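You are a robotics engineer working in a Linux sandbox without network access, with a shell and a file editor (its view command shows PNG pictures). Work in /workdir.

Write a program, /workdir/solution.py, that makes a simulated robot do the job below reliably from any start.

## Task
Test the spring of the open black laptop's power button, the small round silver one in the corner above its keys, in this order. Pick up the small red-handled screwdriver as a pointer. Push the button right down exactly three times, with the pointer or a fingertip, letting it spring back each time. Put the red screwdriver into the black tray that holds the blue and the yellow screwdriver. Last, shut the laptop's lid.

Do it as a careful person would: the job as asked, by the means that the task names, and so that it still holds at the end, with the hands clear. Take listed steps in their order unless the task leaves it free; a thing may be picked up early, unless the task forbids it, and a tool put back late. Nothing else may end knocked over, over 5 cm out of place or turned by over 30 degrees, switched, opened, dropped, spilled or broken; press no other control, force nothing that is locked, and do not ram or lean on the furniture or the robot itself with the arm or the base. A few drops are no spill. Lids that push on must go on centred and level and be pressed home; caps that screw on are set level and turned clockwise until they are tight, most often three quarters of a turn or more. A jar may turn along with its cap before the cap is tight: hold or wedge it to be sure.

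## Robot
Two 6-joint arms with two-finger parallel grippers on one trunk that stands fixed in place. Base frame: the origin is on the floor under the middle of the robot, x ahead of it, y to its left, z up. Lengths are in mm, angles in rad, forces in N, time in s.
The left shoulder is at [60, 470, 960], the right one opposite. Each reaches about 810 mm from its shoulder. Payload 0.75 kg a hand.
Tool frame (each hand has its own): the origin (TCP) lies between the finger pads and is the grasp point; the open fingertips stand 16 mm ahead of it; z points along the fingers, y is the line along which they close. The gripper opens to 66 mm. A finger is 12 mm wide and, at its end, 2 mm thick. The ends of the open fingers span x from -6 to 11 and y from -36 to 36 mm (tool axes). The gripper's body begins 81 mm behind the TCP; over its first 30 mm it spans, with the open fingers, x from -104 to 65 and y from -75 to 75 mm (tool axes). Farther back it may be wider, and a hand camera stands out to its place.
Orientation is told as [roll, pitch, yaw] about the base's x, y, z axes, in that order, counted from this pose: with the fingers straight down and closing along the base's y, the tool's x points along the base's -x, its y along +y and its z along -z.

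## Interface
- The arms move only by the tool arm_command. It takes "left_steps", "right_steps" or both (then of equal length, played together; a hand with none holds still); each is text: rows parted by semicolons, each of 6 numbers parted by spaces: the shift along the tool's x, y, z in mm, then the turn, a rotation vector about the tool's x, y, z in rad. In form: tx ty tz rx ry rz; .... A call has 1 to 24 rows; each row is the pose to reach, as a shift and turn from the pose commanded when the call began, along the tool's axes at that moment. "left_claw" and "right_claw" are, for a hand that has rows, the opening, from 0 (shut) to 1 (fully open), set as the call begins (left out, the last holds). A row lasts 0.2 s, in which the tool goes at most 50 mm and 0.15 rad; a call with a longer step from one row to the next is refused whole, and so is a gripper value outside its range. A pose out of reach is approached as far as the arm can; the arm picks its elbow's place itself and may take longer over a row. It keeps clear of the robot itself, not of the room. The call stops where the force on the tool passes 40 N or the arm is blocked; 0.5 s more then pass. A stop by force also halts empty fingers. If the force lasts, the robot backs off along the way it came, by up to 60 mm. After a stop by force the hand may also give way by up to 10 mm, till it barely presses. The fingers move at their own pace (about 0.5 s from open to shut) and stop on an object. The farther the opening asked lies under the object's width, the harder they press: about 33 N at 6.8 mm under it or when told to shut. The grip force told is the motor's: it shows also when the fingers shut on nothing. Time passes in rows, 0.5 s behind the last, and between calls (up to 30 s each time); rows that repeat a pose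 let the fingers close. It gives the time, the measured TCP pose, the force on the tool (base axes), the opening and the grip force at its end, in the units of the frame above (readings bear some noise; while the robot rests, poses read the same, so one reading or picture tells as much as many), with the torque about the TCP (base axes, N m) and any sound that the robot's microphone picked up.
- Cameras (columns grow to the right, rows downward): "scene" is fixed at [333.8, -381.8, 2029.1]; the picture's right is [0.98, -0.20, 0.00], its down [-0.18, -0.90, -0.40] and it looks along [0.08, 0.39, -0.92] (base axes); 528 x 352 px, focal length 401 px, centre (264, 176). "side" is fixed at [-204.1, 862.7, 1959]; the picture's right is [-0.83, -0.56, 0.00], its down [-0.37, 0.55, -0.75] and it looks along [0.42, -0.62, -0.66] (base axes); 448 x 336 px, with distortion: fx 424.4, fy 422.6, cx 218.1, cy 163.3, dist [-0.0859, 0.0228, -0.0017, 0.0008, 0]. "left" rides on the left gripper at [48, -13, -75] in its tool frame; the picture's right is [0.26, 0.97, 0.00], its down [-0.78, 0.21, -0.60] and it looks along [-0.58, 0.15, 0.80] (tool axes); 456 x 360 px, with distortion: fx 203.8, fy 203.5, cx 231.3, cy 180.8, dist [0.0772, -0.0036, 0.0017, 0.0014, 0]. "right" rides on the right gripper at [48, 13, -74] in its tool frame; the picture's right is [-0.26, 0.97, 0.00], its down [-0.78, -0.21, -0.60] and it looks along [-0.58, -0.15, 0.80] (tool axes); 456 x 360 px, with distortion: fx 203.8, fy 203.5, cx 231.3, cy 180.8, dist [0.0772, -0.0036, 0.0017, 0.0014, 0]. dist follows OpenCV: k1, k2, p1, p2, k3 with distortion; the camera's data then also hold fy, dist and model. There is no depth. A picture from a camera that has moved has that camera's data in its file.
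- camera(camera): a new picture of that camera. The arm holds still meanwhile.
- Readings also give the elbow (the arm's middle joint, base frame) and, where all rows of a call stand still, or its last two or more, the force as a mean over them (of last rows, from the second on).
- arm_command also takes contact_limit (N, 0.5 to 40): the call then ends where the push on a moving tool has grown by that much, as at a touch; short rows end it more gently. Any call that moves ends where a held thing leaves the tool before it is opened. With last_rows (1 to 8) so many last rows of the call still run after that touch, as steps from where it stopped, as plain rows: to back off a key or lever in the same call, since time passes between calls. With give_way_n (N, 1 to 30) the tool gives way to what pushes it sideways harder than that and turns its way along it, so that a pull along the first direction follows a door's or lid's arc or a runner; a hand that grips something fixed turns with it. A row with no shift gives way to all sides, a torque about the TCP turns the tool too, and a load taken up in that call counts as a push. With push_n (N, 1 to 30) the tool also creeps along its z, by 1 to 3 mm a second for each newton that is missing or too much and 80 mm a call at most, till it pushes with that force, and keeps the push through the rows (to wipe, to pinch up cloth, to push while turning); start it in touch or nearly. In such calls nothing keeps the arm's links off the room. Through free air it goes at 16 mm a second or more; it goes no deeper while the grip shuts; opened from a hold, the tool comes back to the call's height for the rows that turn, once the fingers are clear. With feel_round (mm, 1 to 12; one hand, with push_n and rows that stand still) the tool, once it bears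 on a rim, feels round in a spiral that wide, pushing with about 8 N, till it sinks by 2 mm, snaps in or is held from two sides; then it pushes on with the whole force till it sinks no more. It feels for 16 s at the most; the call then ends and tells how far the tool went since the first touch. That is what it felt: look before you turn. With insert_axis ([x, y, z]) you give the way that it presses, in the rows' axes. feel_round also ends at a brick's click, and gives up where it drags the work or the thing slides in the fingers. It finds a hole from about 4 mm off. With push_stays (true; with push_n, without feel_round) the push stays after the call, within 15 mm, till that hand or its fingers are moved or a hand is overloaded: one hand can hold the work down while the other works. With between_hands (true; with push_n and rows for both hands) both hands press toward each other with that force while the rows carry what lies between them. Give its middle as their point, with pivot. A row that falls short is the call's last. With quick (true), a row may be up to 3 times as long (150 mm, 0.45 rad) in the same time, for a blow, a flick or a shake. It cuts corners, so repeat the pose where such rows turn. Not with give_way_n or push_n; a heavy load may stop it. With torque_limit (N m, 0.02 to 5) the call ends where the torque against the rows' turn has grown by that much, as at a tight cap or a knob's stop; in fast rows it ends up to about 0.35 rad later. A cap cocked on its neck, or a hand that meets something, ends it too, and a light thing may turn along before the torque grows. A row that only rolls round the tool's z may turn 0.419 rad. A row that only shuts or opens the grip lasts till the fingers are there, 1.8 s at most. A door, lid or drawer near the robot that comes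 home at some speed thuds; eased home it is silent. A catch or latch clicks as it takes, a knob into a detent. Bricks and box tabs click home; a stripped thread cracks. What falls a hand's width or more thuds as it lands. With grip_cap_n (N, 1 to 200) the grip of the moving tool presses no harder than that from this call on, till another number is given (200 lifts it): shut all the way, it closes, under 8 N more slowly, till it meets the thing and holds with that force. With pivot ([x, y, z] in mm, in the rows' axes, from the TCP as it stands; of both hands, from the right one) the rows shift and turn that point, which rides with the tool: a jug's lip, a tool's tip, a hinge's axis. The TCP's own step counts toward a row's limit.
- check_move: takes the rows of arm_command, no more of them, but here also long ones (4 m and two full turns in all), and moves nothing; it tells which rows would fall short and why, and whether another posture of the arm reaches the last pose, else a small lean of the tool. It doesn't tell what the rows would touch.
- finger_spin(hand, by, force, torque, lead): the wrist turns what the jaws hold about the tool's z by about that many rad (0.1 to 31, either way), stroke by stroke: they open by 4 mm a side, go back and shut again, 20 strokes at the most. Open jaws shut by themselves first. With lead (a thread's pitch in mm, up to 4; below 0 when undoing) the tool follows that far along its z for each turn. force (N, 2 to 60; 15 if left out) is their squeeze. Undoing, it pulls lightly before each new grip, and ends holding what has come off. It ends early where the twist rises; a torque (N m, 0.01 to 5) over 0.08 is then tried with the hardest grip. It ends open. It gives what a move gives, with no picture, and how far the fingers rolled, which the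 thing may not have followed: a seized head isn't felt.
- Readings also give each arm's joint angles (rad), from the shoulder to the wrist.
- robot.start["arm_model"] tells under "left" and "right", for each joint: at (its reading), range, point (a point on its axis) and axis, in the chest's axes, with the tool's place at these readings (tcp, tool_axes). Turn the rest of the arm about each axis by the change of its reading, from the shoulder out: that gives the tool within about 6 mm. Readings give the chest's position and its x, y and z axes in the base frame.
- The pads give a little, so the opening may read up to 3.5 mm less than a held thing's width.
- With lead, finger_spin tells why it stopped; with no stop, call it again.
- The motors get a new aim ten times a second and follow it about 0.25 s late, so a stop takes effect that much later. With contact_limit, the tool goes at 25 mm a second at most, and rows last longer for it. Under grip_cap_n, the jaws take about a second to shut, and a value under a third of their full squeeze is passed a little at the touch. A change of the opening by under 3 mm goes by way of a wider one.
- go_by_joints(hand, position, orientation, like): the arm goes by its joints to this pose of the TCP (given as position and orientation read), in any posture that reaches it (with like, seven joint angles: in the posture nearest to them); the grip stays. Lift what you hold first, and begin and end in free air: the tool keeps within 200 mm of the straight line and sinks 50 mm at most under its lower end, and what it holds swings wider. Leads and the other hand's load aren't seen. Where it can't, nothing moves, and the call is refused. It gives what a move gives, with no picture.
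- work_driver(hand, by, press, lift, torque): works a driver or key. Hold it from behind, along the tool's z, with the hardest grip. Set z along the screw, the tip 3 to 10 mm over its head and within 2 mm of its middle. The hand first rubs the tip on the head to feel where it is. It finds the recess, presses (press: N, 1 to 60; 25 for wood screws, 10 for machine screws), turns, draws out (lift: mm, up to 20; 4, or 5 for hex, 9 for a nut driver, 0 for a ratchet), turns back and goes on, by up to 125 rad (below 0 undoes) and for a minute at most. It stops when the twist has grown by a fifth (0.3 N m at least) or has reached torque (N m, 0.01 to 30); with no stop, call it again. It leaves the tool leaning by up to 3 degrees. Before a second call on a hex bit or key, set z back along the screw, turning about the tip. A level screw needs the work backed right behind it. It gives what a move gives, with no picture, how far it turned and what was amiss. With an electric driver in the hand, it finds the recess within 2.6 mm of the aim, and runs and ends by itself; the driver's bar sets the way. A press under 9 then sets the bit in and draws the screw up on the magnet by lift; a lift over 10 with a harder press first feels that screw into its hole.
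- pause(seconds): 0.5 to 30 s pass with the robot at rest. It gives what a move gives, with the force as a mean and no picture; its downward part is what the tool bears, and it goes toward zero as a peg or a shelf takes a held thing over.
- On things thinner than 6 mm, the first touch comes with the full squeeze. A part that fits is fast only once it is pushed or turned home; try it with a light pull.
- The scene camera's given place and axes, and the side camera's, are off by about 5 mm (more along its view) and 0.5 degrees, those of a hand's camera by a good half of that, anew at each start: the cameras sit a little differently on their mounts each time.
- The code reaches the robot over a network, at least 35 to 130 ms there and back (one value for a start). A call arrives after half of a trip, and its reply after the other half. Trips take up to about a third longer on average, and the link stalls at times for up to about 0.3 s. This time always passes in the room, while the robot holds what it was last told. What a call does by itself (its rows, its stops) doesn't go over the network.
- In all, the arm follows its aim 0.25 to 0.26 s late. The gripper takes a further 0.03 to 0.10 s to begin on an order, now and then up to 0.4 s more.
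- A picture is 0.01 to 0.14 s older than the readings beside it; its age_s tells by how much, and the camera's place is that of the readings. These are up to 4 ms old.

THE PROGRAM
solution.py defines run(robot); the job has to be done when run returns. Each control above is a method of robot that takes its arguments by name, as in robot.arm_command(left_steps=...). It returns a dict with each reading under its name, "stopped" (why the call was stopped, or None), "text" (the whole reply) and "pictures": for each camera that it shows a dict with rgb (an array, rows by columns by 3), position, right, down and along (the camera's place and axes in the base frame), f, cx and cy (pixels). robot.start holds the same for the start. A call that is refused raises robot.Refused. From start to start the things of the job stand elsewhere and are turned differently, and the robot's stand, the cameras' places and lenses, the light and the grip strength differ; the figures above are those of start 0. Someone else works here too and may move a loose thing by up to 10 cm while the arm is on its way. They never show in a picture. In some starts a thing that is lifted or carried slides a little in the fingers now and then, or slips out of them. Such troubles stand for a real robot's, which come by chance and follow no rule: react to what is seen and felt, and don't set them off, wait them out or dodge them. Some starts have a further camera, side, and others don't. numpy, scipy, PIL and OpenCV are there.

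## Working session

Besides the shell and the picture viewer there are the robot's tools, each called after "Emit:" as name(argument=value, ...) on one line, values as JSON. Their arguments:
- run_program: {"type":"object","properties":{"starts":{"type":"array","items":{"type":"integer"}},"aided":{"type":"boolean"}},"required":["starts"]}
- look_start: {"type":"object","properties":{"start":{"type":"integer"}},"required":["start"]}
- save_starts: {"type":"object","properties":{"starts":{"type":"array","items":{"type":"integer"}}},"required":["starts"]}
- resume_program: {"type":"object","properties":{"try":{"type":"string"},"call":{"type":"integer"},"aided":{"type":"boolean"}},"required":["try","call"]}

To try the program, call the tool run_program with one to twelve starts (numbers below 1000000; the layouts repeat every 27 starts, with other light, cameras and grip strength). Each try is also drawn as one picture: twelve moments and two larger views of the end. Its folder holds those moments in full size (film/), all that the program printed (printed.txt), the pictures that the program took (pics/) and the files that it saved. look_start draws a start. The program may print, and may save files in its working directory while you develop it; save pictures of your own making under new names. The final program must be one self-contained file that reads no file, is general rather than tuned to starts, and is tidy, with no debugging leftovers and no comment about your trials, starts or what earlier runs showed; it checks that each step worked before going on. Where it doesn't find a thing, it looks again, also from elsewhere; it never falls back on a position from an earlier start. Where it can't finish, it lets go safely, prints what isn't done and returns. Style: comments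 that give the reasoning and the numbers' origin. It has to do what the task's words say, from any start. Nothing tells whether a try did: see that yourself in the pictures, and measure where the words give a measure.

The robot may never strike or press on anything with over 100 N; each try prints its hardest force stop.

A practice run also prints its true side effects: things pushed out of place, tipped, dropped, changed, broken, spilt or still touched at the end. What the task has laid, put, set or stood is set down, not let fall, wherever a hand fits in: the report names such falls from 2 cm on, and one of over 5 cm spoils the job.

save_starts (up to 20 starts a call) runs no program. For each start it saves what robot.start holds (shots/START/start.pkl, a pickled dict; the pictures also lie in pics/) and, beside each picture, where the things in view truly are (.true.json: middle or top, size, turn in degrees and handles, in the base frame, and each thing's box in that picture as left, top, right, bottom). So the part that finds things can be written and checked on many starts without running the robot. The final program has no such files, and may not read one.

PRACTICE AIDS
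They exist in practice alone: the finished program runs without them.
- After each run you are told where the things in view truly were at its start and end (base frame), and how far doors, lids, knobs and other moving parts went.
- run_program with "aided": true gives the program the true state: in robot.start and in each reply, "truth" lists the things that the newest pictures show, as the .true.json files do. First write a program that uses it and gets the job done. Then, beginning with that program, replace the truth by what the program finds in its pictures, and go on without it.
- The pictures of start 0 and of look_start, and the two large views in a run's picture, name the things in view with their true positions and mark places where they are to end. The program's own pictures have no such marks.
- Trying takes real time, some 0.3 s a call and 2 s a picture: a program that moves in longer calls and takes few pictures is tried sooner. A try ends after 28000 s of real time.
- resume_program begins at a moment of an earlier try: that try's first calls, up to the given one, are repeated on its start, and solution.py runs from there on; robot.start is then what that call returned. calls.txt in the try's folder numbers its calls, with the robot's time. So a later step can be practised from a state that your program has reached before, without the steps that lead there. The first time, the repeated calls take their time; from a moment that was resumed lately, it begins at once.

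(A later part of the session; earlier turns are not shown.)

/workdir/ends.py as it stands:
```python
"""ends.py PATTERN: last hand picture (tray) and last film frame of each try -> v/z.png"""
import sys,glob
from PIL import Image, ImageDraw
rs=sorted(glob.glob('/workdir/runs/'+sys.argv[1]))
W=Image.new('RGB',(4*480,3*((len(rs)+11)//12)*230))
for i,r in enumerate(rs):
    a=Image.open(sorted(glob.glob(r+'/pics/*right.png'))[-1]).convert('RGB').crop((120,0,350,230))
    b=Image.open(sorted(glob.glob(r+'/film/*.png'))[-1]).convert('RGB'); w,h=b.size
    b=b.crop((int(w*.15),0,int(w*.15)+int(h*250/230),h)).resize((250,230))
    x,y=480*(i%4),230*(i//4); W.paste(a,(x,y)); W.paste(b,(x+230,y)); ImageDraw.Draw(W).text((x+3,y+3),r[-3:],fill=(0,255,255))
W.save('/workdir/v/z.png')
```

View /workdir/v/z.png

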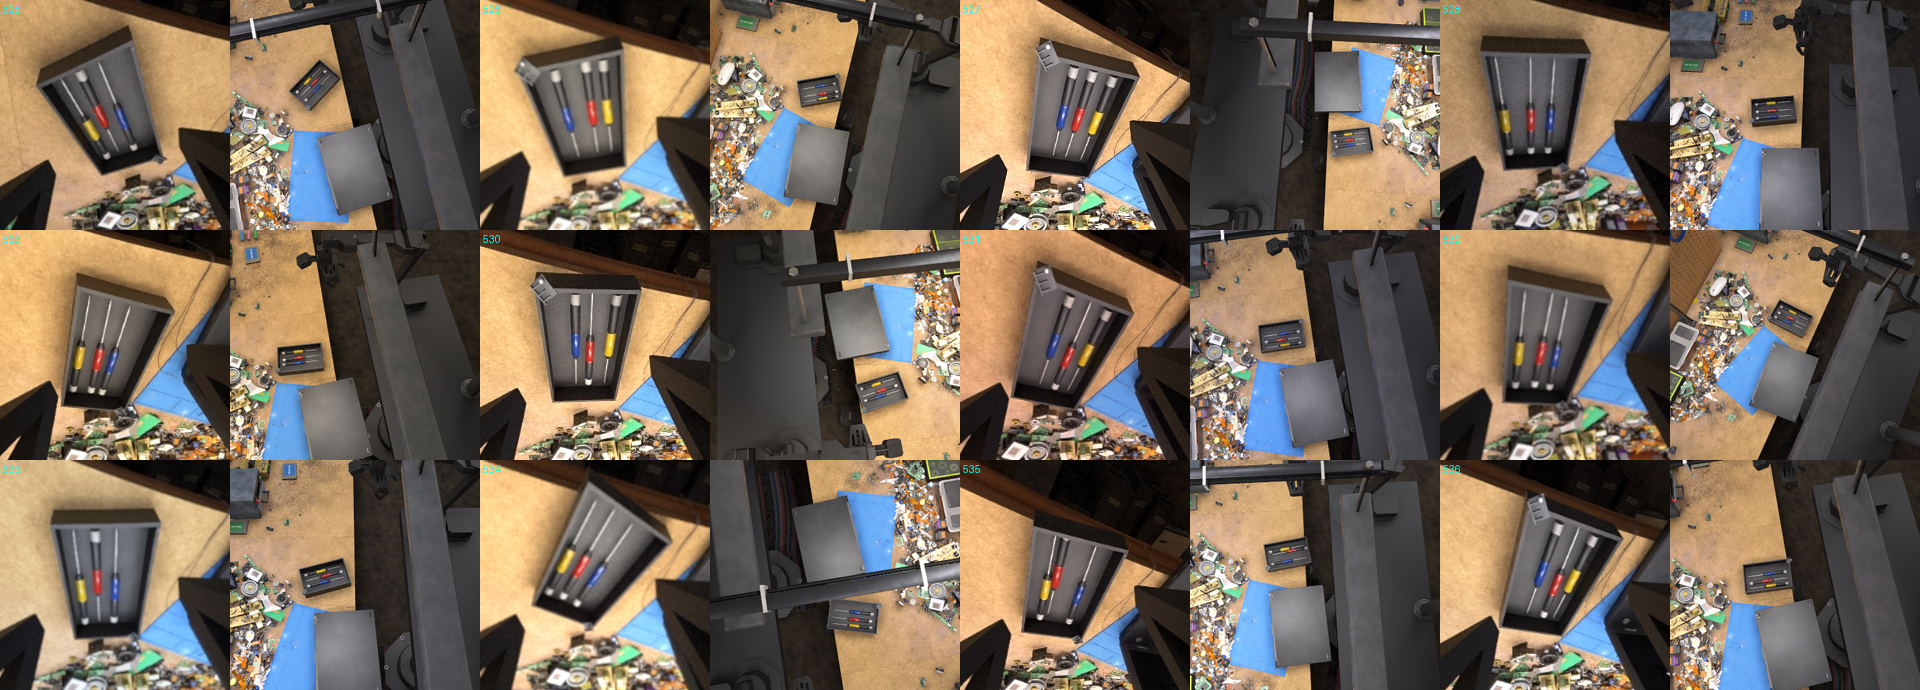

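Emit:
run_program(starts=[537,538,539,540,541,542,543,544,545,546,547,548], aided=false)

```text
start 537: the program ran to its end; ended at 375 s after 110 calls; force stops 0; side effects: none; picture: runs/051_start537/film.png
truly, at the start (base frame, mm): precision screwdriver middle [518.0, -496.0, 887.0], turned -92.0 degrees; screwdriver tray top [454.0, -326.0, 884.0], turned 66.0 degrees; laptop lid middle [483.0, 50.0, 1017.0], turned to 85.3 degrees (shut 0.0, open 120.0); plastic offcut middle [351.0, -326.0, 922.0], turned 11.0 degrees; scrubbing brush middle [447.0, 550.0, 922.0], turned 0.0 degrees; precision screwdriver middle [448.0, -338.0, 891.0], turned 63.0 degrees; screwdriver tray middle [454.0, -326.0, 900.0], turned 63.0 degrees; vice jaw middle [360.0, 740.0, 950.0], slid to 0.0 (shut 0.0, open 80.0); vice screw bar middle [285.0, 740.0, 926.0], turned to 0.0 degrees (shut 0.0, open -200.0); precision screwdriver middle [471.0, -292.0, 891.0], turned 63.0 degrees; edge connector strip middle [448.0, 241.0, 881.0], turned -114.0 degrees; memory board middle [539.0, 291.0, 881.0], turned 2.0 degrees; coax socket middle [588.0, 270.0, 885.0], turned -76.0 degrees
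truly, at the end (base frame, mm): precision screwdriver middle [459.0, -315.0, 891.0], turned -117.0 degrees; screwdriver tray top [455.0, -325.0, 884.0], turned 67.0 degrees; laptop lid middle [381.0, 42.0, 912.0], turned to -0.0 degrees (shut 0.0, open 120.0); plastic offcut middle [351.0, -326.0, 922.0], turned 12.0 degrees; scrubbing brush middle [447.0, 550.0, 922.0], turned 0.0 degrees; precision screwdriver middle [448.0, -338.0, 891.0], turned 63.0 degrees; screwdriver tray middle [455.0, -325.0, 900.0], turned 63.0 degrees; precision screwdriver middle [472.0, -292.0, 891.0], turned 63.0 degrees; vice jaw middle [360.0, 740.0, 950.0], slid to 0.0 (shut 0.0, open 80.0); vice screw bar middle [285.0, 740.0, 926.0], turned to 0.0 degrees (shut 0.0, open -200.0); edge connector strip middle [448.0, 241.0, 881.0], turned -114.0 degrees; memory board middle [539.0, 291.0, 881.0], turned 2.0 degrees; spray bottle trigger middle [595.0, 748.0, 1105.0], turned to -0.0 degrees (shut 0.0, open 20.0); coax socket middle [588.0, 270.0, 885.0], turned -76.0 degrees; antenna lead middle [412.0, -142.0, 868.0]; board fragment middle [650.0, -550.0, 884.0], turned -90.0 degrees
truly, parts that move: laptop lid turns from 0 (shut) to 120 (open) degrees: 85.3 at the start, -0 to 85.3 on the way, -0 at the end; vice jaw slides from 0 (shut) to 80 (open) mm: 0 at the start, 0 to 0 on the way, 0 at the end; vice screw bar turns from 0 (shut) to -200 (open) degrees: 0 at the start, 0 to 0 on the way, 0 at the end; disk eraser switch turns from -22 (shut) to 22 (open) degrees: -22 at the start, -22 to -22 on the way, -22 at the end; laptop power button slides from 0 (shut) to 1 (open) mm: -0 at the start, -0 to 1.1 on the way, -0 at the end; spray bottle trigger turns from 0 (shut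) to 20 (open) degrees: -0 at the start, -0 to -0 on the way, -0 at the end
All done.

start 538: the program ran to its end; ended at 348 s after 95 calls; force stops 0; side effects: none; picture: runs/051_start538/film.png
truly, at the start (base frame, mm): precision screwdriver middle [600.0, -409.0, 887.0], turned 56.0 degrees; screwdriver tray top [481.0, -252.0, 884.0], turned -96.0 degrees; laptop lid middle [483.0, 50.0, 1017.0], turned to 85.3 degrees (shut 0.0, open 120.0); scrubbing brush middle [447.0, 550.0, 922.0], turned 0.0 degrees; vice jaw middle [360.0, 740.0, 950.0], slid to 0.0 (shut 0.0, open 80.0); vice screw bar middle [285.0, 740.0, 926.0], turned to 0.0 degrees (shut 0.0, open -200.0); precision screwdriver middle [475.0, -289.0, 891.0], turned -100.0 degrees; screwdriver tray middle [481.0, -252.0, 900.0], turned -100.0 degrees; memory board middle [539.0, 291.0, 881.0], turned 2.0 degrees; spray bottle trigger middle [595.0, 748.0, 1105.0], turned to -0.0 degrees (shut 0.0, open 20.0); precision screwdriver middle [483.0, -238.0, 891.0], turned -100.0 degrees; coax socket middle [588.0, 270.0, 885.0], turned -76.0 degrees; plastic offcut middle [580.0, -221.0, 922.0], turned -151.0 degrees
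truly, at the end (base frame, mm): precision screwdriver middle [478.0, -264.0, 891.0], turned -100.0 degrees; screwdriver tray top [481.0, -251.0, 884.0], turned -96.0 degrees; laptop lid middle [382.0, 42.0, 912.0], turned to -0.0 degrees (shut 0.0, open 120.0); scrubbing brush middle [447.0, 550.0, 922.0], turned 0.0 degrees; vice jaw middle [360.0, 740.0, 950.0], slid to 0.0 (shut 0.0, open 80.0); vice screw bar middle [285.0, 740.0, 926.0], turned to 0.0 degrees (shut 0.0, open -200.0); precision screwdriver middle [475.0, -289.0, 891.0], turned -100.0 degrees; screwdriver tray middle [481.0, -251.0, 900.0], turned -100.0 degrees; memory board middle [539.0, 291.0, 881.0], turned 2.0 degrees; precision screwdriver middle [484.0, -238.0, 891.0], turned -100.0 degrees; coax socket middle [588.0, 270.0, 885.0], turned -76.0 degrees; plastic offcut middle [580.0, -220.0, 922.0], turned -151.0 degrees; antenna lead middle [412.0, -143.0, 868.0]; board fragment middle [650.0, -550.0, 884.0], turned -90.0 degrees; coax socket middle [603.0, 249.0, 885.0], turned -76.0 degrees; coax socket middle [618.0, 269.0, 885.0], turned -22.0 degrees
truly, parts that move: laptop lid turns from 0 (shut) to 120 (open) degrees: 85.3 at the start, -0 to 85.3 on the way, -0 at the end; vice jaw slides from 0 (shut) to 80 (open) mm: 0 at the start, 0 to 0 on the way, 0 at the end; vice screw bar turns from 0 (shut) to -200 (open) degrees: 0 at the start, 0 to 0 on the way, 0 at the end; spray bottle trigger turns from 0 (shut) to 20 (open) degrees: -0 at the start, -0 to -0 on the way, -0 at the end; laptop power button slides from 0 (shut) to 1 (open) mm: -0 at the start, -0 to 1.1 on the way, -0 at the end
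All done.

start 539: the program ran to its end; ended at 363 s after 105 calls; force stops 0; side effects: none; picture: runs/051_start539/film.png
truly, at the start (base frame, mm): precision screwdriver middle [383.0, -409.0, 887.0], turned -169.0 degrees; screwdriver tray top [442.0, -205.0, 884.0], turned -87.0 degrees; laptop lid middle [433.0, 100.0, 1017.0], turned to 85.3 degrees (shut 0.0, open 120.0); scrubbing brush middle [397.0, 600.0, 922.0], turned 0.0 degrees; edge connector strip middle [398.0, 291.0, 881.0], turned -114.0 degrees; vice jaw middle [310.0, 790.0, 950.0], slid to 0.0 (shut 0.0, open 80.0); precision screwdriver middle [442.0, -243.0, 891.0], turned -90.0 degrees; coax socket middle [560.0, 338.0, 885.0], turned -38.0 degrees; vice screw bar middle [235.0, 790.0, 926.0], turned to 0.0 degrees (shut 0.0, open -200.0); screwdriver tray middle [442.0, -205.0, 900.0], turned -90.0 degrees; board fragment middle [600.0, -500.0, 884.0], turned -90.0 degrees; coax socket middle [589.0, 360.0, 885.0], turned -140.0 degrees; spray bottle trigger middle [545.0, 798.0, 1105.0], turned to -0.0 degrees (shut 0.0, open 20.0); plastic offcut middle [603.0, 355.0, 891.0], turned -76.0 degrees; precision screwdriver middle [442.0, -191.0, 891.0], turned -90.0 degrees; flex offcut middle [613.0, 339.0, 890.0], turned -116.0 degrees
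truly, at the end (base frame, mm): precision screwdriver middle [440.0, -221.0, 891.0], turned -90.0 degrees; screwdriver tray top [442.0, -206.0, 884.0], turned -87.0 degrees; laptop lid middle [331.0, 92.0, 912.0], turned to -0.0 degrees (shut 0.0, open 120.0); scrubbing brush middle [397.0, 600.0, 922.0], turned 0.0 degrees; edge connector strip middle [398.0, 291.0, 881.0], turned -114.0 degrees; memory board middle [489.0, 341.0, 881.0], turned 2.0 degrees; precision screwdriver middle [442.0, -244.0, 891.0], turned -91.0 degrees; vice jaw middle [310.0, 790.0, 950.0], slid to 0.0 (shut 0.0, open 80.0); coax socket middle [560.0, 338.0, 885.0], turned -38.0 degrees; screwdriver tray middle [442.0, -206.0, 900.0], turned -90.0 degrees; coax socket middle [589.0, 360.0, 885.0], turned -140.0 degrees; board fragment middle [600.0, -500.0, 884.0], turned -90.0 degrees; vice screw bar middle [235.0, 790.0, 926.0], turned to 0.0 degrees (shut 0.0, open -200.0); plastic offcut middle [603.0, 355.0, 891.0], turned -76.0 degrees; precision screwdriver middle [442.0, -192.0, 891.0], turned -90.0 degrees; flex offcut middle [613.0, 339.0, 890.0], turned -116.0 degrees
truly, parts that move: laptop lid turns from 0 (shut) to 120 (open) degrees: 85.3 at the start, -0 to 85.3 on the way, -0 at the end; vice jaw slides from 0 (shut) to 80 (open) mm: 0 at the start, 0 to 0 on the way, 0 at the end; vice screw bar turns from 0 (shut) to -200 (open) degrees: 0 at the start, 0 to 0 on the way, 0 at the end; spray bottle trigger turns from 0 (shut) to 20 (open) degrees: -0 at the start, -0 to -0 on the way, -0 at the end; disk eraser switch turns from -22 (shut) to 22 (open) degrees: -22 at the start, -22 to -22 on the way, -22 at the end; laptop power button slides from 0 (shut) to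 1 (open) mm: -0 at the start, -0 to 1.1 on the way, -0 at the end
All done.

start 540: the program ran to its end; ended at 336 s after 96 calls; force stops 0; side effects: none; picture: runs/051_start540/film.png
truly, at the start (base frame, mm): precision screwdriver middle [631.0, -293.0, 887.0], turned -150.0 degrees; screwdriver tray top [544.0, -124.0, 884.0], turned 95.0 degrees; laptop lid middle [533.0, 200.0, 1017.0], turned to 85.3 degrees (shut 0.0, open 120.0); edge connector strip middle [498.0, 391.0, 881.0], turned -114.0 degrees; scrubbing brush middle [497.0, 700.0, 922.0], turned 0.0 degrees; memory board middle [589.0, 441.0, 881.0], turned 2.0 degrees; laptop middle [434.0, 193.0, 894.0], turned -86.0 degrees; plastic offcut middle [453.0, -174.0, 922.0], turned 40.0 degrees; coax socket middle [638.0, 420.0, 885.0], turned -76.0 degrees
truly, at the end (base frame, mm): precision screwdriver middle [544.0, -116.0, 891.0], turned 91.0 degrees; screwdriver tray top [544.0, -124.0, 884.0], turned 95.0 degrees; laptop lid middle [432.0, 192.0, 912.0], turned to -0.0 degrees (shut 0.0, open 120.0); edge connector strip middle [498.0, 391.0, 881.0], turned -114.0 degrees; scrubbing brush middle [497.0, 700.0, 922.0], turned 0.0 degrees; memory board middle [589.0, 441.0, 881.0], turned 2.0 degrees; laptop middle [434.0, 192.0, 894.0], turned -87.0 degrees; plastic offcut middle [453.0, -174.0, 922.0], turned 40.0 degrees; coax socket middle [638.0, 420.0, 885.0], turned -76.0 degrees; coax socket middle [653.0, 399.0, 885.0], turned -76.0 degrees; coax socket middle [660.0, 438.0, 885.0], turned -38.0 degrees; coax socket middle [668.0, 419.0, 885.0], turned -22.0 degrees; coax socket middle [689.0, 460.0, 885.0], turned -140.0 degrees; repair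 mat middle [573.0, 190.0, 881.0], turned -106.0 degrees
truly, parts that move: laptop lid turns from 0 (shut) to 120 (open) degrees: 85.3 at the start, -0 to 85.3 on the way, -0 at the end; disk eraser switch turns from -22 (shut) to 22 (open) degrees: -22 at the start, -22 to -22 on the way, -22 at the end; laptop power button slides from 0 (shut) to 1 (open) mm: -0 at the start, -0 to 1.1 on the way, -0 at the end
All done.

start 541: the program ran to its end; ended at 366 s after 102 calls; force stops 0; side effects: none; picture: runs/051_start541/film.png
truly, at the start (base frame, mm): precision screwdriver middle [484.0, -386.0, 887.0], turned 138.0 degrees; screwdriver tray top [482.0, -241.0, 884.0], turned -90.0 degrees; laptop lid middle [483.0, 50.0, 1017.0], turned to 85.3 degrees (shut 0.0, open 120.0); scrubbing brush middle [447.0, 550.0, 922.0], turned 0.0 degrees; vice jaw middle [360.0, 740.0, 950.0], slid to 0.0 (shut 0.0, open 80.0); vice screw bar middle [285.0, 740.0, 926.0], turned to 0.0 degrees (shut 0.0, open -200.0); precision screwdriver middle [480.0, -279.0, 891.0], turned -93.0 degrees; edge connector strip middle [448.0, 241.0, 881.0], turned -114.0 degrees; screwdriver tray middle [482.0, -241.0, 900.0], turned -93.0 degrees; memory board middle [539.0, 291.0, 881.0], turned 2.0 degrees; precision screwdriver middle [483.0, -227.0, 891.0], turned -93.0 degrees; antenna lead middle [392.0, -137.0, 870.0]
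truly, at the end (base frame, mm): precision screwdriver middle [477.0, -254.0, 891.0], turned 87.0 degrees; screwdriver tray top [482.0, -243.0, 884.0], turned -90.0 degrees; laptop lid middle [382.0, 41.0, 912.0], turned to -0.0 degrees (shut 0.0, open 120.0); scrubbing brush middle [447.0, 550.0, 922.0], turned 0.0 degrees; vice jaw middle [360.0, 740.0, 950.0], slid to 0.0 (shut 0.0, open 80.0); vice screw bar middle [285.0, 740.0, 926.0], turned to 0.0 degrees (shut 0.0, open -200.0); precision screwdriver middle [479.0, -290.0, 891.0], turned -93.0 degrees; edge connector strip middle [448.0, 241.0, 881.0], turned -114.0 degrees; screwdriver tray middle [482.0, -243.0, 900.0], turned -94.0 degrees; memory board middle [539.0, 291.0, 881.0], turned 2.0 degrees; precision screwdriver middle [482.0, -234.0, 891.0], turned -93.0 degrees; antenna lead middle [392.0, -137.0, 870.0]; antenna lead middle [412.0, -143.0, 868.0]; plastic offcut middle [577.0, -201.0, 922.0], turned -145.0 degrees; board fragment middle [650.0, -550.0, 884.0], turned -90.0 degrees; board fragment middle [617.0, -243.0, 896.0], turned 131.0 degrees
truly, parts that move: laptop lid turns from 0 (shut) to 120 (open) degrees: 85.3 at the start, -0 to 85.3 on the way, -0 at the end; vice jaw slides from 0 (shut) to 80 (open) mm: 0 at the start, 0 to 0 on the way, 0 at the end; vice screw bar turns from 0 (shut) to -200 (open) degrees: 0 at the start, 0 to 0 on the way, 0 at the end; laptop power button slides from 0 (shut) to 1 (open) mm: -0 at the start, -0 to 1.1 on the way, -0 at the end; spray bottle trigger turns from 0 (shut) to 20 (open) degrees: -0 at the start, -0 to -0 on the way, -0 at the end
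All done.

start 542: the program ran to its end; ended at 346 s after 93 calls; force stops 0; side effects: none; picture: runs/051_start542/film.png
truly, at the start (base frame, mm): precision screwdriver middle [557.0, -410.0, 887.0], turned 110.0 degrees; screwdriver tray top [436.0, -208.0, 884.0], turned 72.0 degrees; laptop lid middle [483.0, 100.0, 1017.0], turned to 85.3 degrees (shut 0.0, open 120.0); scrubbing brush middle [447.0, 600.0, 922.0], turned 0.0 degrees; plastic offcut middle [333.0, -219.0, 922.0], turned 17.0 degrees; vice jaw middle [360.0, 790.0, 950.0], slid to 0.0 (shut 0.0, open 80.0); precision screwdriver middle [431.0, -221.0, 891.0], turned 69.0 degrees; memory board middle [539.0, 341.0, 881.0], turned 2.0 degrees; vice screw bar middle [285.0, 790.0, 926.0], turned to 0.0 degrees (shut 0.0, open -200.0); screwdriver tray middle [436.0, -208.0, 900.0], turned 69.0 degrees; precision screwdriver middle [450.0, -173.0, 891.0], turned 69.0 degrees; coax socket middle [610.0, 338.0, 885.0], turned -38.0 degrees; board fragment middle [650.0, -500.0, 884.0], turned -90.0 degrees; coax socket middle [639.0, 360.0, 885.0], turned -140.0 degrees
truly, at the end (base frame, mm): precision screwdriver middle [435.0, -197.0, 891.0], turned -110.0 degrees; screwdriver tray top [436.0, -208.0, 884.0], turned 72.0 degrees; laptop lid middle [382.0, 92.0, 912.0], turned to -0.0 degrees (shut 0.0, open 120.0); scrubbing brush middle [447.0, 600.0, 922.0], turned 0.0 degrees; plastic offcut middle [333.0, -219.0, 922.0], turned 17.0 degrees; memory board middle [539.0, 341.0, 881.0], turned 2.0 degrees; precision screwdriver middle [431.0, -221.0, 891.0], turned 69.0 degrees; vice jaw middle [360.0, 790.0, 950.0], slid to 0.0 (shut 0.0, open 80.0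); screwdriver tray middle [436.0, -208.0, 900.0], turned 69.0 degrees; vice screw bar middle [285.0, 790.0, 926.0], turned to 0.0 degrees (shut 0.0, open -200.0); precision screwdriver middle [450.0, -173.0, 891.0], turned 69.0 degrees; coax socket middle [610.0, 338.0, 885.0], turned -38.0 degrees; coax socket middle [639.0, 360.0, 885.0], turned -140.0 degrees; board fragment middle [650.0, -500.0, 884.0], turned -90.0 degrees; plastic offcut middle [653.0, 355.0, 891.0], turned -76.0 degrees; flex offcut middle [663.0, 339.0, 890.0], turned -116.0 degrees
truly, parts that move: laptop lid turns from 0 (shut) to 120 (open) degrees: 85.3 at the start, -0 to 85.3 on the way, -0 at the end; vice jaw slides from 0 (shut) to 80 (open) mm: 0 at the start, 0 to 0 on the way, 0 at the end; vice screw bar turns from 0 (shut) to -200 (open) degrees: 0 at the start, 0 to 0 on the way, 0 at the end; laptop power button slides from 0 (shut) to 1 (open) mm: -0 at the start, -0 to 1.1 on the way, -0 at the end; disk eraser switch turns from -22 (shut) to 22 (open) degrees: -22 at the start, -22 to -22 on the way, -22 at the end
All done.

start 543: the program ran to its end; ended at 344 s after 97 calls; force stops 0; side effects: none; picture: runs/051_start543/film.png
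truly, at the start (base frame, mm): precision screwdriver middle [669.0, -384.0, 887.0], turned 23.0 degrees; screwdriver tray top [469.0, -250.0, 884.0], turned 110.0 degrees; laptop lid middle [483.0, 50.0, 1017.0], turned to 85.3 degrees (shut 0.0, open 120.0); scrubbing brush middle [447.0, 550.0, 922.0], turned 0.0 degrees; plastic offcut middle [394.0, -322.0, 922.0], turned 55.0 degrees; vice jaw middle [360.0, 740.0, 950.0], slid to 0.0 (shut 0.0, open 80.0); vice screw bar middle [285.0, 740.0, 926.0], turned to 0.0 degrees (shut 0.0, open -200.0); precision screwdriver middle [473.0, -263.0, 891.0], turned 106.0 degrees; screwdriver tray middle [469.0, -250.0, 900.0], turned 106.0 degrees; precision screwdriver middle [458.0, -214.0, 891.0], turned 106.0 degrees; edge connector strip middle [448.0, 241.0, 881.0], turned -114.0 degrees; memory board middle [539.0, 291.0, 881.0], turned 2.0 degrees; spray bottle trigger middle [595.0, 748.0, 1105.0], turned to -0.0 degrees (shut 0.0, open 20.0); coax socket middle [588.0, 270.0, 885.0], turned -76.0 degrees; antenna lead middle [392.0, -137.0, 870.0]
truly, at the end (base frame, mm): precision screwdriver middle [466.0, -242.0, 891.0], turned 106.0 degrees; screwdriver tray top [469.0, -250.0, 884.0], turned 110.0 degrees; laptop lid middle [382.0, 41.0, 912.0], turned to -0.0 degrees (shut 0.0, open 120.0); scrubbing brush middle [447.0, 550.0, 922.0], turned 0.0 degrees; plastic offcut middle [394.0, -321.0, 922.0], turned 55.0 degrees; vice jaw middle [360.0, 740.0, 950.0], slid to 0.0 (shut 0.0, open 80.0); precision screwdriver middle [477.0, -276.0, 891.0], turned -73.0 degrees; vice screw bar middle [285.0, 740.0, 926.0], turned to 0.0 degrees (shut 0.0, open -200.0); screwdriver tray middle [469.0, -250.0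, 900.0], turned 106.0 degrees; edge connector strip middle [448.0, 241.0, 881.0], turned -114.0 degrees; precision screwdriver middle [458.0, -214.0, 891.0], turned 106.0 degrees; memory board middle [539.0, 291.0, 881.0], turned 2.0 degrees; coax socket middle [588.0, 270.0, 885.0], turned -76.0 degrees; antenna lead middle [392.0, -137.0, 870.0]; antenna lead middle [412.0, -143.0, 868.0]; board fragment middle [650.0, -550.0, 884.0], turned -90.0 degrees
truly, parts that move: laptop lid turns from 0 (shut) to 120 (open) degrees: 85.3 at the start, -0 to 85.3 on the way, -0 at the end; vice jaw slides from 0 (shut) to 80 (open) mm: 0 at the start, 0 to 0 on the way, 0 at the end; vice screw bar turns from 0 (shut) to -200 (open) degrees: 0 at the start, 0 to 0 on the way, 0 at the end; spray bottle trigger turns from 0 (shut) to 20 (open) degrees: -0 at the start, -0 to -0 on the way, -0 at the end; laptop power button slides from 0 (shut) to 1 (open) mm: -0 at the start, -0 to 1.1 on the way, -0 at the end
All done.

start 544: the program ran to its end; ended at 397 s after 119 calls; force stops 0; side effects: none; picture: runs/051_start544/film.png
truly, at the start (base frame, mm): precision screwdriver middle [705.0, -350.0, 887.0], turned 44.0 degrees; screwdriver tray top [532.0, -191.0, 884.0], turned -90.0 degrees; laptop lid middle [533.0, 100.0, 1017.0], turned to 85.3 degrees (shut 0.0, open 120.0); scrubbing brush middle [497.0, 600.0, 922.0], turned 0.0 degrees; vice screw bar middle [335.0, 790.0, 926.0], turned to 0.0 degrees (shut 0.0, open -200.0); vice jaw middle [410.0, 790.0, 950.0], slid to 0.0 (shut 0.0, open 80.0); memory board middle [589.0, 341.0, 881.0], turned 2.0 degrees; precision screwdriver middle [530.0, -229.0, 891.0], turned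 -93.0 degrees
truly, at the end (base frame, mm): precision screwdriver middle [532.0, -204.0, 891.0], turned 87.0 degrees; screwdriver tray top [532.0, -191.0, 884.0], turned -90.0 degrees; laptop lid middle [432.0, 92.0, 912.0], turned to -0.0 degrees (shut 0.0, open 120.0); scrubbing brush middle [497.0, 600.0, 922.0], turned 0.0 degrees; vice screw bar middle [335.0, 790.0, 926.0], turned to 0.0 degrees (shut 0.0, open -200.0); vice jaw middle [410.0, 790.0, 950.0], slid to 0.0 (shut 0.0, open 80.0); memory board middle [589.0, 341.0, 881.0], turned 2.0 degrees; precision screwdriver middle [530.0, -229.0, 891.0], turned -93.0 degrees; screwdriver tray middle [532.0, -191.0, 900.0], turned -93.0 degrees; coax socket middle [638.0, 320.0, 885.0], turned -76.0 degrees; coax socket middle [660.0, 338.0, 885.0], turned -38.0 degrees; precision screwdriver middle [533.0, -177.0, 891.0], turned -93.0 degrees
truly, parts that move: laptop lid turns from 0 (shut) to 120 (open) degrees: 85.3 at the start, -0 to 85.3 on the way, -0 at the end; vice screw bar turns from 0 (shut) to -200 (open) degrees: 0 at the start, 0 to 0 on the way, 0 at the end; vice jaw slides from 0 (shut) to 80 (open) mm: 0 at the start, 0 to 0 on the way, 0 at the end; laptop power button slides from 0 (shut) to 1 (open) mm: -0 at the start, -0 to 1.1 on the way, -0 at the end
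All done.

start 545: the program ran to its end; ended at 370 s after 99 calls; force stops 0; side effects: none; picture: runs/051_start545/film.png
truly, at the start (base frame, mm): precision screwdriver middle [511.0, -337.0, 887.0], turned 87.0 degrees; screwdriver tray top [482.0, -241.0, 884.0], turned -90.0 degrees; laptop lid middle [483.0, 50.0, 1017.0], turned to 85.3 degrees (shut 0.0, open 120.0); scrubbing brush middle [447.0, 550.0, 922.0], turned 0.0 degrees; vice jaw middle [360.0, 740.0, 950.0], slid to 0.0 (shut 0.0, open 80.0); vice screw bar middle [285.0, 740.0, 926.0], turned to 0.0 degrees (shut 0.0, open -200.0); precision screwdriver middle [480.0, -279.0, 891.0], turned -93.0 degrees; screwdriver tray middle [482.0, -241.0, 900.0], turned -93.0 degrees; memory board middle [539.0, 291.0, 881.0], turned 2.0 degrees; precision screwdriver middle [483.0, -227.0, 891.0], turned -93.0 degrees
truly, at the end (base frame, mm): precision screwdriver middle [477.0, -255.0, 891.0], turned -93.0 degrees; screwdriver tray top [482.0, -241.0, 884.0], turned -90.0 degrees; laptop lid middle [381.0, 42.0, 912.0], turned to -0.0 degrees (shut 0.0, open 120.0); scrubbing brush middle [447.0, 550.0, 922.0], turned 0.0 degrees; vice jaw middle [360.0, 740.0, 950.0], slid to 0.0 (shut 0.0, open 80.0); vice screw bar middle [285.0, 740.0, 926.0], turned to 0.0 degrees (shut 0.0, open -200.0); precision screwdriver middle [480.0, -279.0, 891.0], turned -94.0 degrees; screwdriver tray middle [482.0, -241.0, 900.0], turned -93.0 degrees; memory board middle [539.0, 291.0, 881.0], turned 2.0 degrees; precision screwdriver middle [483.0, -227.0, 891.0], turned -93.0 degrees; spray bottle trigger middle [595.0, 748.0, 1105.0], turned to -0.0 degrees (shut 0.0, open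 20.0); board fragment middle [650.0, -550.0, 884.0], turned -90.0 degrees; plastic offcut middle [577.0, -199.0, 922.0], turned -145.0 degrees; coax socket middle [639.0, 310.0, 885.0], turned -140.0 degrees; board fragment middle [617.0, -243.0, 896.0], turned 131.0 degrees; plastic offcut middle [653.0, 305.0, 891.0], turned -76.0 degrees
truly, parts that move: laptop lid turns from 0 (shut) to 120 (open) degrees: 85.3 at the start, -0 to 85.3 on the way, -0 at the end; vice jaw slides from 0 (shut) to 80 (open) mm: 0 at the start, 0 to 0 on the way, 0 at the end; vice screw bar turns from 0 (shut) to -200 (open) degrees: 0 at the start, 0 to 0 on the way, 0 at the end; laptop power button slides from 0 (shut) to 1 (open) mm: -0 at the start, -0 to 1.1 on the way, -0 at the end; spray bottle trigger turns from 0 (shut) to 20 (open) degrees: -0 at the start, -0 to -0 on the way, -0 at the end
All done.

start 546: the program ran to its end; ended at 499 s after 161 calls; force stops 0; side effects: none; picture: runs/051_start546/film.png
truly, at the start (base frame, mm): precision screwdriver middle [508.0, -284.0, 887.0], turned -48.0 degrees; screwdriver tray top [482.0, -141.0, 884.0], turned -90.0 degrees; laptop lid middle [483.0, 150.0, 1017.0], turned to 85.3 degrees (shut 0.0, open 120.0); scrubbing brush middle [447.0, 650.0, 922.0], turned 0.0 degrees; memory board middle [539.0, 391.0, 881.0], turned 2.0 degrees; coax socket middle [588.0, 370.0, 885.0], turned -76.0 degrees; coax socket middle [610.0, 388.0, 885.0], turned -38.0 degrees; coax socket middle [603.0, 349.0, 885.0], turned -76.0 degrees; laptop middle [384.0, 143.0, 894.0], turned -86.0 degrees; coax socket middle [618.0, 369.0, 885.0], turned -22.0 degrees; vice jaw middle [360.0, 840.0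, 950.0], slid to 0.0 (shut 0.0, open 80.0); coax socket middle [639.0, 410.0, 885.0], turned -140.0 degrees; vice screw bar middle [285.0, 840.0, 926.0], turned to 0.0 degrees (shut 0.0, open -200.0); plastic offcut middle [653.0, 405.0, 891.0], turned -76.0 degrees; precision screwdriver middle [480.0, -179.0, 891.0], turned -93.0 degrees; board fragment middle [650.0, -450.0, 884.0], turned -90.0 degrees
truly, at the end (base frame, mm): precision screwdriver middle [481.0, -151.0, 891.0], turned 87.0 degrees; screwdriver tray top [482.0, -141.0, 884.0], turned -90.0 degrees; laptop lid middle [382.0, 142.0, 912.0], turned to -0.0 degrees (shut 0.0, open 120.0); scrubbing brush middle [447.0, 650.0, 922.0], turned 0.0 degrees; memory board middle [539.0, 391.0, 881.0], turned 2.0 degrees; coax socket middle [588.0, 370.0, 885.0], turned -76.0 degrees; coax socket middle [610.0, 388.0, 885.0], turned -38.0 degrees; coax socket middle [603.0, 349.0, 885.0], turned -76.0 degrees; coax socket middle [618.0, 369.0, 885.0], turned -22.0 degrees; laptop middle [384.0, 141.0, 894.0], turned -87.0 degrees; coax socket middle [639.0, 410.0, 885.0], turned -140.0 degrees; vice jaw middle [360.0, 840.0, 950.0], slid to 0.0 (shut 0.0, open 80.0); plastic offcut middle [653.0, 405.0, 891.0], turned -76.0 degrees; vice screw bar middle [285.0, 840.0, 926.0], turned to 0.0 degrees (shut 0.0, open -200.0); board fragment middle [650.0, -450.0, 884.0], turned -90.0 degrees; precision screwdriver middle [480.0, -179.0, 891.0], turned -93.0 degrees
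truly, parts that move: laptop lid turns from 0 (shut) to 120 (open) degrees: 85.3 at the start, -0 to 85.3 on the way, -0 at the end; vice jaw slides from 0 (shut) to 80 (open) mm: 0 at the start, 0 to 0 on the way, 0 at the end; vice screw bar turns from 0 (shut) to -200 (open) degrees: 0 at the start, 0 to 0 on the way, 0 at the end; laptop power button slides from 0 (shut) to 1 (open) mm: -0 at the start, -0 to 1.1 on the way, -0 at the end
Setback: the red screwdriver has slipped out of the fingers
Setback: the pointer has no room beside the lid
All done.

start 547: the program ran to its end; ended at 372 s after 106 calls; force stops 0; side effects: none; picture: runs/051_start547/film.png
truly, at the start (base frame, mm): precision screwdriver middle [576.0, -397.0, 887.0], turned -35.0 degrees; screwdriver tray top [432.0, -241.0, 884.0], turned -90.0 degrees; laptop lid middle [433.0, 50.0, 1017.0], turned to 85.3 degrees (shut 0.0, open 120.0); scrubbing brush middle [397.0, 550.0, 922.0], turned 0.0 degrees; vice jaw middle [310.0, 740.0, 950.0], slid to 0.0 (shut 0.0, open 80.0); precision screwdriver middle [430.0, -279.0, 891.0], turned -93.0 degrees; vice screw bar middle [235.0, 740.0, 926.0], turned to 0.0 degrees (shut 0.0, open -200.0); edge connector strip middle [398.0, 241.0, 881.0], turned -114.0 degrees; screwdriver tray middle [432.0, -241.0, 900.0], turned -93.0 degrees; spray bottle trigger middle [545.0, 748.0, 1105.0], turned to -0.0 degrees (shut 0.0, open 20.0); memory board middle [489.0, 291.0, 881.0], turned 2.0 degrees; precision screwdriver middle [433.0, -227.0, 891.0], turned -93.0 degrees; board fragment middle [600.0, -550.0, 884.0], turned -90.0 degrees; plastic offcut middle [527.0, -199.0, 922.0], turned -145.0 degrees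; coax socket middle [589.0, 310.0, 885.0], turned -140.0 degrees; board fragment middle [567.0, -243.0, 896.0], turned 131.0 degrees
truly, at the end (base frame, mm): precision screwdriver middle [429.0, -245.0, 891.0], turned -94.0 degrees; screwdriver tray top [432.0, -242.0, 884.0], turned -90.0 degrees; laptop lid middle [331.0, 42.0, 912.0], turned to -0.0 degrees (shut 0.0, open 120.0); scrubbing brush middle [397.0, 550.0, 922.0], turned 0.0 degrees; vice jaw middle [310.0, 740.0, 950.0], slid to 0.0 (shut 0.0, open 80.0); precision screwdriver middle [429.0, -286.0, 891.0], turned -93.0 degrees; vice screw bar middle [235.0, 740.0, 926.0], turned to 0.0 degrees (shut 0.0, open -200.0); edge connector strip middle [398.0, 241.0, 881.0], turned -114.0 degrees; screwdriver tray middle [432.0, -242.0, 900.0], turned -94.0 degrees; memory board middle [489.0, 291.0, 881.0], turned 2.0 degrees; precision screwdriver middle [434.0, -196.0, 891.0], turned 87.0 degrees; board fragment middle [600.0, -550.0, 884.0], turned -90.0 degrees; coax socket middle [589.0, 310.0, 885.0], turned -140.0 degrees; plastic offcut middle [526.0, -200.0, 922.0], turned -145.0 degrees; plastic offcut middle [603.0, 305.0, 891.0], turned -76.0 degrees; board fragment middle [567.0, -243.0, 896.0], turned 131.0 degrees
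truly, parts that move: laptop lid turns from 0 (shut) to 120 (open) degrees: 85.3 at the start, -0 to 85.3 on the way, -0 at the end; vice jaw slides from 0 (shut) to 80 (open) mm: 0 at the start, 0 to 0 on the way, 0 at the end; vice screw bar turns from 0 (shut) to -200 (open) degrees: 0 at the start, 0 to 0 on the way, 0 at the end; spray bottle trigger turns from 0 (shut) to 20 (open) degrees: -0 at the start, -0 to -0 on the way, -0 at the end; laptop power button slides from 0 (shut) to 1 (open) mm: -0 at the start, -0 to 1.1 on the way, -0 at the end
All done.

start 548: the program ran to its end; ended at 414 s after 125 calls; force stops 0; side effects: none; picture: runs/051_start548/film.png
truly, at the start (base frame, mm): precision screwdriver middle [544.0, -474.0, 887.0], turned -66.0 degrees; screwdriver tray top [497.0, -279.0, 884.0], turned -85.0 degrees; laptop lid middle [533.0, 50.0, 1017.0], turned to 85.3 degrees (shut 0.0, open 120.0); scrubbing brush middle [497.0, 550.0, 922.0], turned 0.0 degrees; vice screw bar middle [335.0, 740.0, 926.0], turned to 0.0 degrees (shut 0.0, open -200.0); vice jaw middle [410.0, 740.0, 950.0], slid to 0.0 (shut 0.0, open 80.0); screwdriver tray middle [497.0, -279.0, 900.0], turned -88.0 degrees; precision screwdriver middle [498.0, -317.0, 891.0], turned -88.0 degrees; precision screwdriver middle [497.0, -265.0, 891.0], turned -88.0 degrees; memory board middle [589.0, 291.0, 881.0], turned 2.0 degrees; plastic offcut middle [588.0, -229.0, 922.0], turned -140.0 degrees; spray bottle trigger middle [645.0, 748.0, 1105.0], turned to -0.0 degrees (shut 0.0, open 20.0)
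truly, at the end (base frame, mm): precision screwdriver middle [496.0, -291.0, 891.0], turned 93.0 degrees; screwdriver tray top [497.0, -282.0, 884.0], turned -86.0 degrees; laptop lid middle [431.0, 43.0, 912.0], turned to -0.0 degrees (shut 0.0, open 120.0); scrubbing brush middle [497.0, 550.0, 922.0], turned 0.0 degrees; vice screw bar middle [335.0, 740.0, 926.0], turned to 0.0 degrees (shut 0.0, open -200.0); vice jaw middle [410.0, 740.0, 950.0], slid to 0.0 (shut 0.0, open 80.0); precision screwdriver middle [498.0, -329.0, 891.0], turned -89.0 degrees; screwdriver tray middle [497.0, -282.0, 900.0], turned -89.0 degrees; precision screwdriver middle [497.0, -265.0, 891.0], turned -89.0 degrees; memory board middle [589.0, 291.0, 881.0], turned 2.0 degrees; plastic offcut middle [588.0, -231.0, 922.0], turned -141.0 degrees; antenna lead middle [442.0, -136.0, 870.0]; antenna lead middle [462.0, -142.0, 868.0]; spray bottle trigger middle [645.0, 748.0, 1105.0], turned to -0.0 degrees (shut 0.0, open 20.0)
truly, parts that move: laptop lid turns from 0 (shut) to 120 (open) degrees: 85.3 at the start, -0 to 85.3 on the way, -0 at the end; vice screw bar turns from 0 (shut) to -200 (open) degrees: 0 at the start, 0 to 0 on the way, 0 at the end; vice jaw slides from 0 (shut) to 80 (open) mm: 0 at the start, 0 to 0 on the way, 0 at the end; spray bottle trigger turns from 0 (shut) to 20 (open) degrees: -0 at the start, -0 to -0 on the way, -0 at the end; disk eraser switch turns from -22 (shut) to 22 (open) degrees: -22 at the start, -22 to -22 on the way, -22 at the end; laptop power button slides from 0 (shut) to 1 (open) mm: -0 at the start, -0 to 1.1 on the way, -0 at the end
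Setback: the red screwdriver has slipped out of the fingers
All done.
```

```bash
cd /workdir && python ends.py '051*'; for d in runs/050_* runs/051_*; do echo "$d clicks=$(grep -ci click $d/calls.txt) thud=$(grep -ci thud $d/calls.txt) :: $(tr '\n' '|' < $d/printed.txt)"; done; ls runs/051_start546; head -c 1500 runs/051_start546/calls.txt
```

```text
runs/050_start525 clicks=0 thud=0 :: Setback: the red screwdriver has slipped out of the fingers|All done.|
runs/050_start526 clicks=0 thud=0 :: All done.|
runs/050_start527 clicks=0 thud=0 :: All done.|
runs/050_start528 clicks=0 thud=0 :: All done.|
runs/050_start529 clicks=0 thud=0 :: All done.|
runs/050_start530 clicks=0 thud=0 :: All done.|
runs/050_start531 clicks=0 thud=0 :: All done.|
runs/050_start532 clicks=0 thud=0 :: All done.|
runs/050_start533 clicks=0 thud=0 :: All done.|
runs/050_start534 clicks=0 thud=0 :: All done.|
runs/050_start535 clicks=0 thud=0 :: All done.|
runs/050_start536 clicks=0 thud=0 :: All done.|
runs/051_start537 clicks=0 thud=0 :: All done.|
runs/051_start538 clicks=0 thud=0 :: All done.|
runs/051_start539 clicks=0 thud=0 :: All done.|
runs/051_start540 clicks=0 thud=0 :: All done.|
runs/051_start541 clicks=0 thud=0 :: All done.|
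runs/051_start542 clicks=0 thud=0 :: All done.|
runs/051_start543 clicks=0 thud=0 :: All done.|
runs/051_start544 clicks=0 thud=0 :: All done.|
runs/051_start545 clicks=0 thud=0 :: All done.|
runs/051_start546 clicks=0 thud=0 :: Setback: the red screwdriver has slipped out of the fingers|Setback: the pointer has no room beside the lid|All done.|
runs/051_start547 clicks=0 thud=0 :: All done.|
runs/051_start548 clicks=0 thud=0 :: Setback: the red screwdriver has slipped out of the fingers|All done.|
calls.txt
film
film.png
pics
printed.txt
solution.py
1 0.1 s camera
2 0.6 s camera
3 0.7 s camera
4 30.7 s camera
5 30.8 s camera
6 54.3 s camera
7 54.4 s camera
8 75.2 s arm_command
9 75.2 s camera
10 81.6 s camera
11 81.7 s camera
12 91.8 s arm_command
13 96.3 s arm_command
14 98.7 s arm_command
15 98.8 s camera
16 103.3 s arm_command
17 103.4 s camera
18 105.9 s arm_command
19 106.1 s camera
20 108.6 s arm_command
21 110.0 s arm_command
22 111.3 s arm_command
23 112.7 s arm_command
24 114.2 s arm_command
25 115.8 s arm_command
26 117.5 s arm_command
27 117.6 s camera
28 118.2 s camera
29 118.3 s camera
30 133.6 s arm_command
31 135.3 s arm_command
32 137.4 s arm_command
33 137.4 s camera
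34 137.5 s camera
35 143.8 s arm_command
36 143.9 s camera
37 149.4 s arm_command
38 149.4 s camera
39 152.5 s arm_command
40 152.5 s camera
41 155.6 s arm_command
42 156.9 s arm_command
43 158.3 s arm_command
44 159.6 s arm_command
45 161.0 s arm_command
46 162.6 s arm_command
47 164.3 s arm_command
48 165.5 s arm_command
49 165.6 s camera
50 166.3 s camera
51 166.4 s camera
52 190.2 s arm_command
53 194.8 s arm_command
54 199.6 s arm_command
55 203.0 s arm_command
56 203.1 s camera
57 217.6 s arm_command
58 217.6 s camera
59 225.3 s arm_command
60 225.4 s camera
61 234.6 s arm_command
62 234.6 s camera
63 244.1 s arm_command
64 244.1 s camera
65 251.9 s arm_command
66 254.2 s arm_command
67 255.4 s arm_command
68 256.8 s arm_command
69 257.9 s arm_command
70 258.0 s camera
71 265.7 s arm_command
72 267.7 s arm_command
73 268.9 s arm_comman
```

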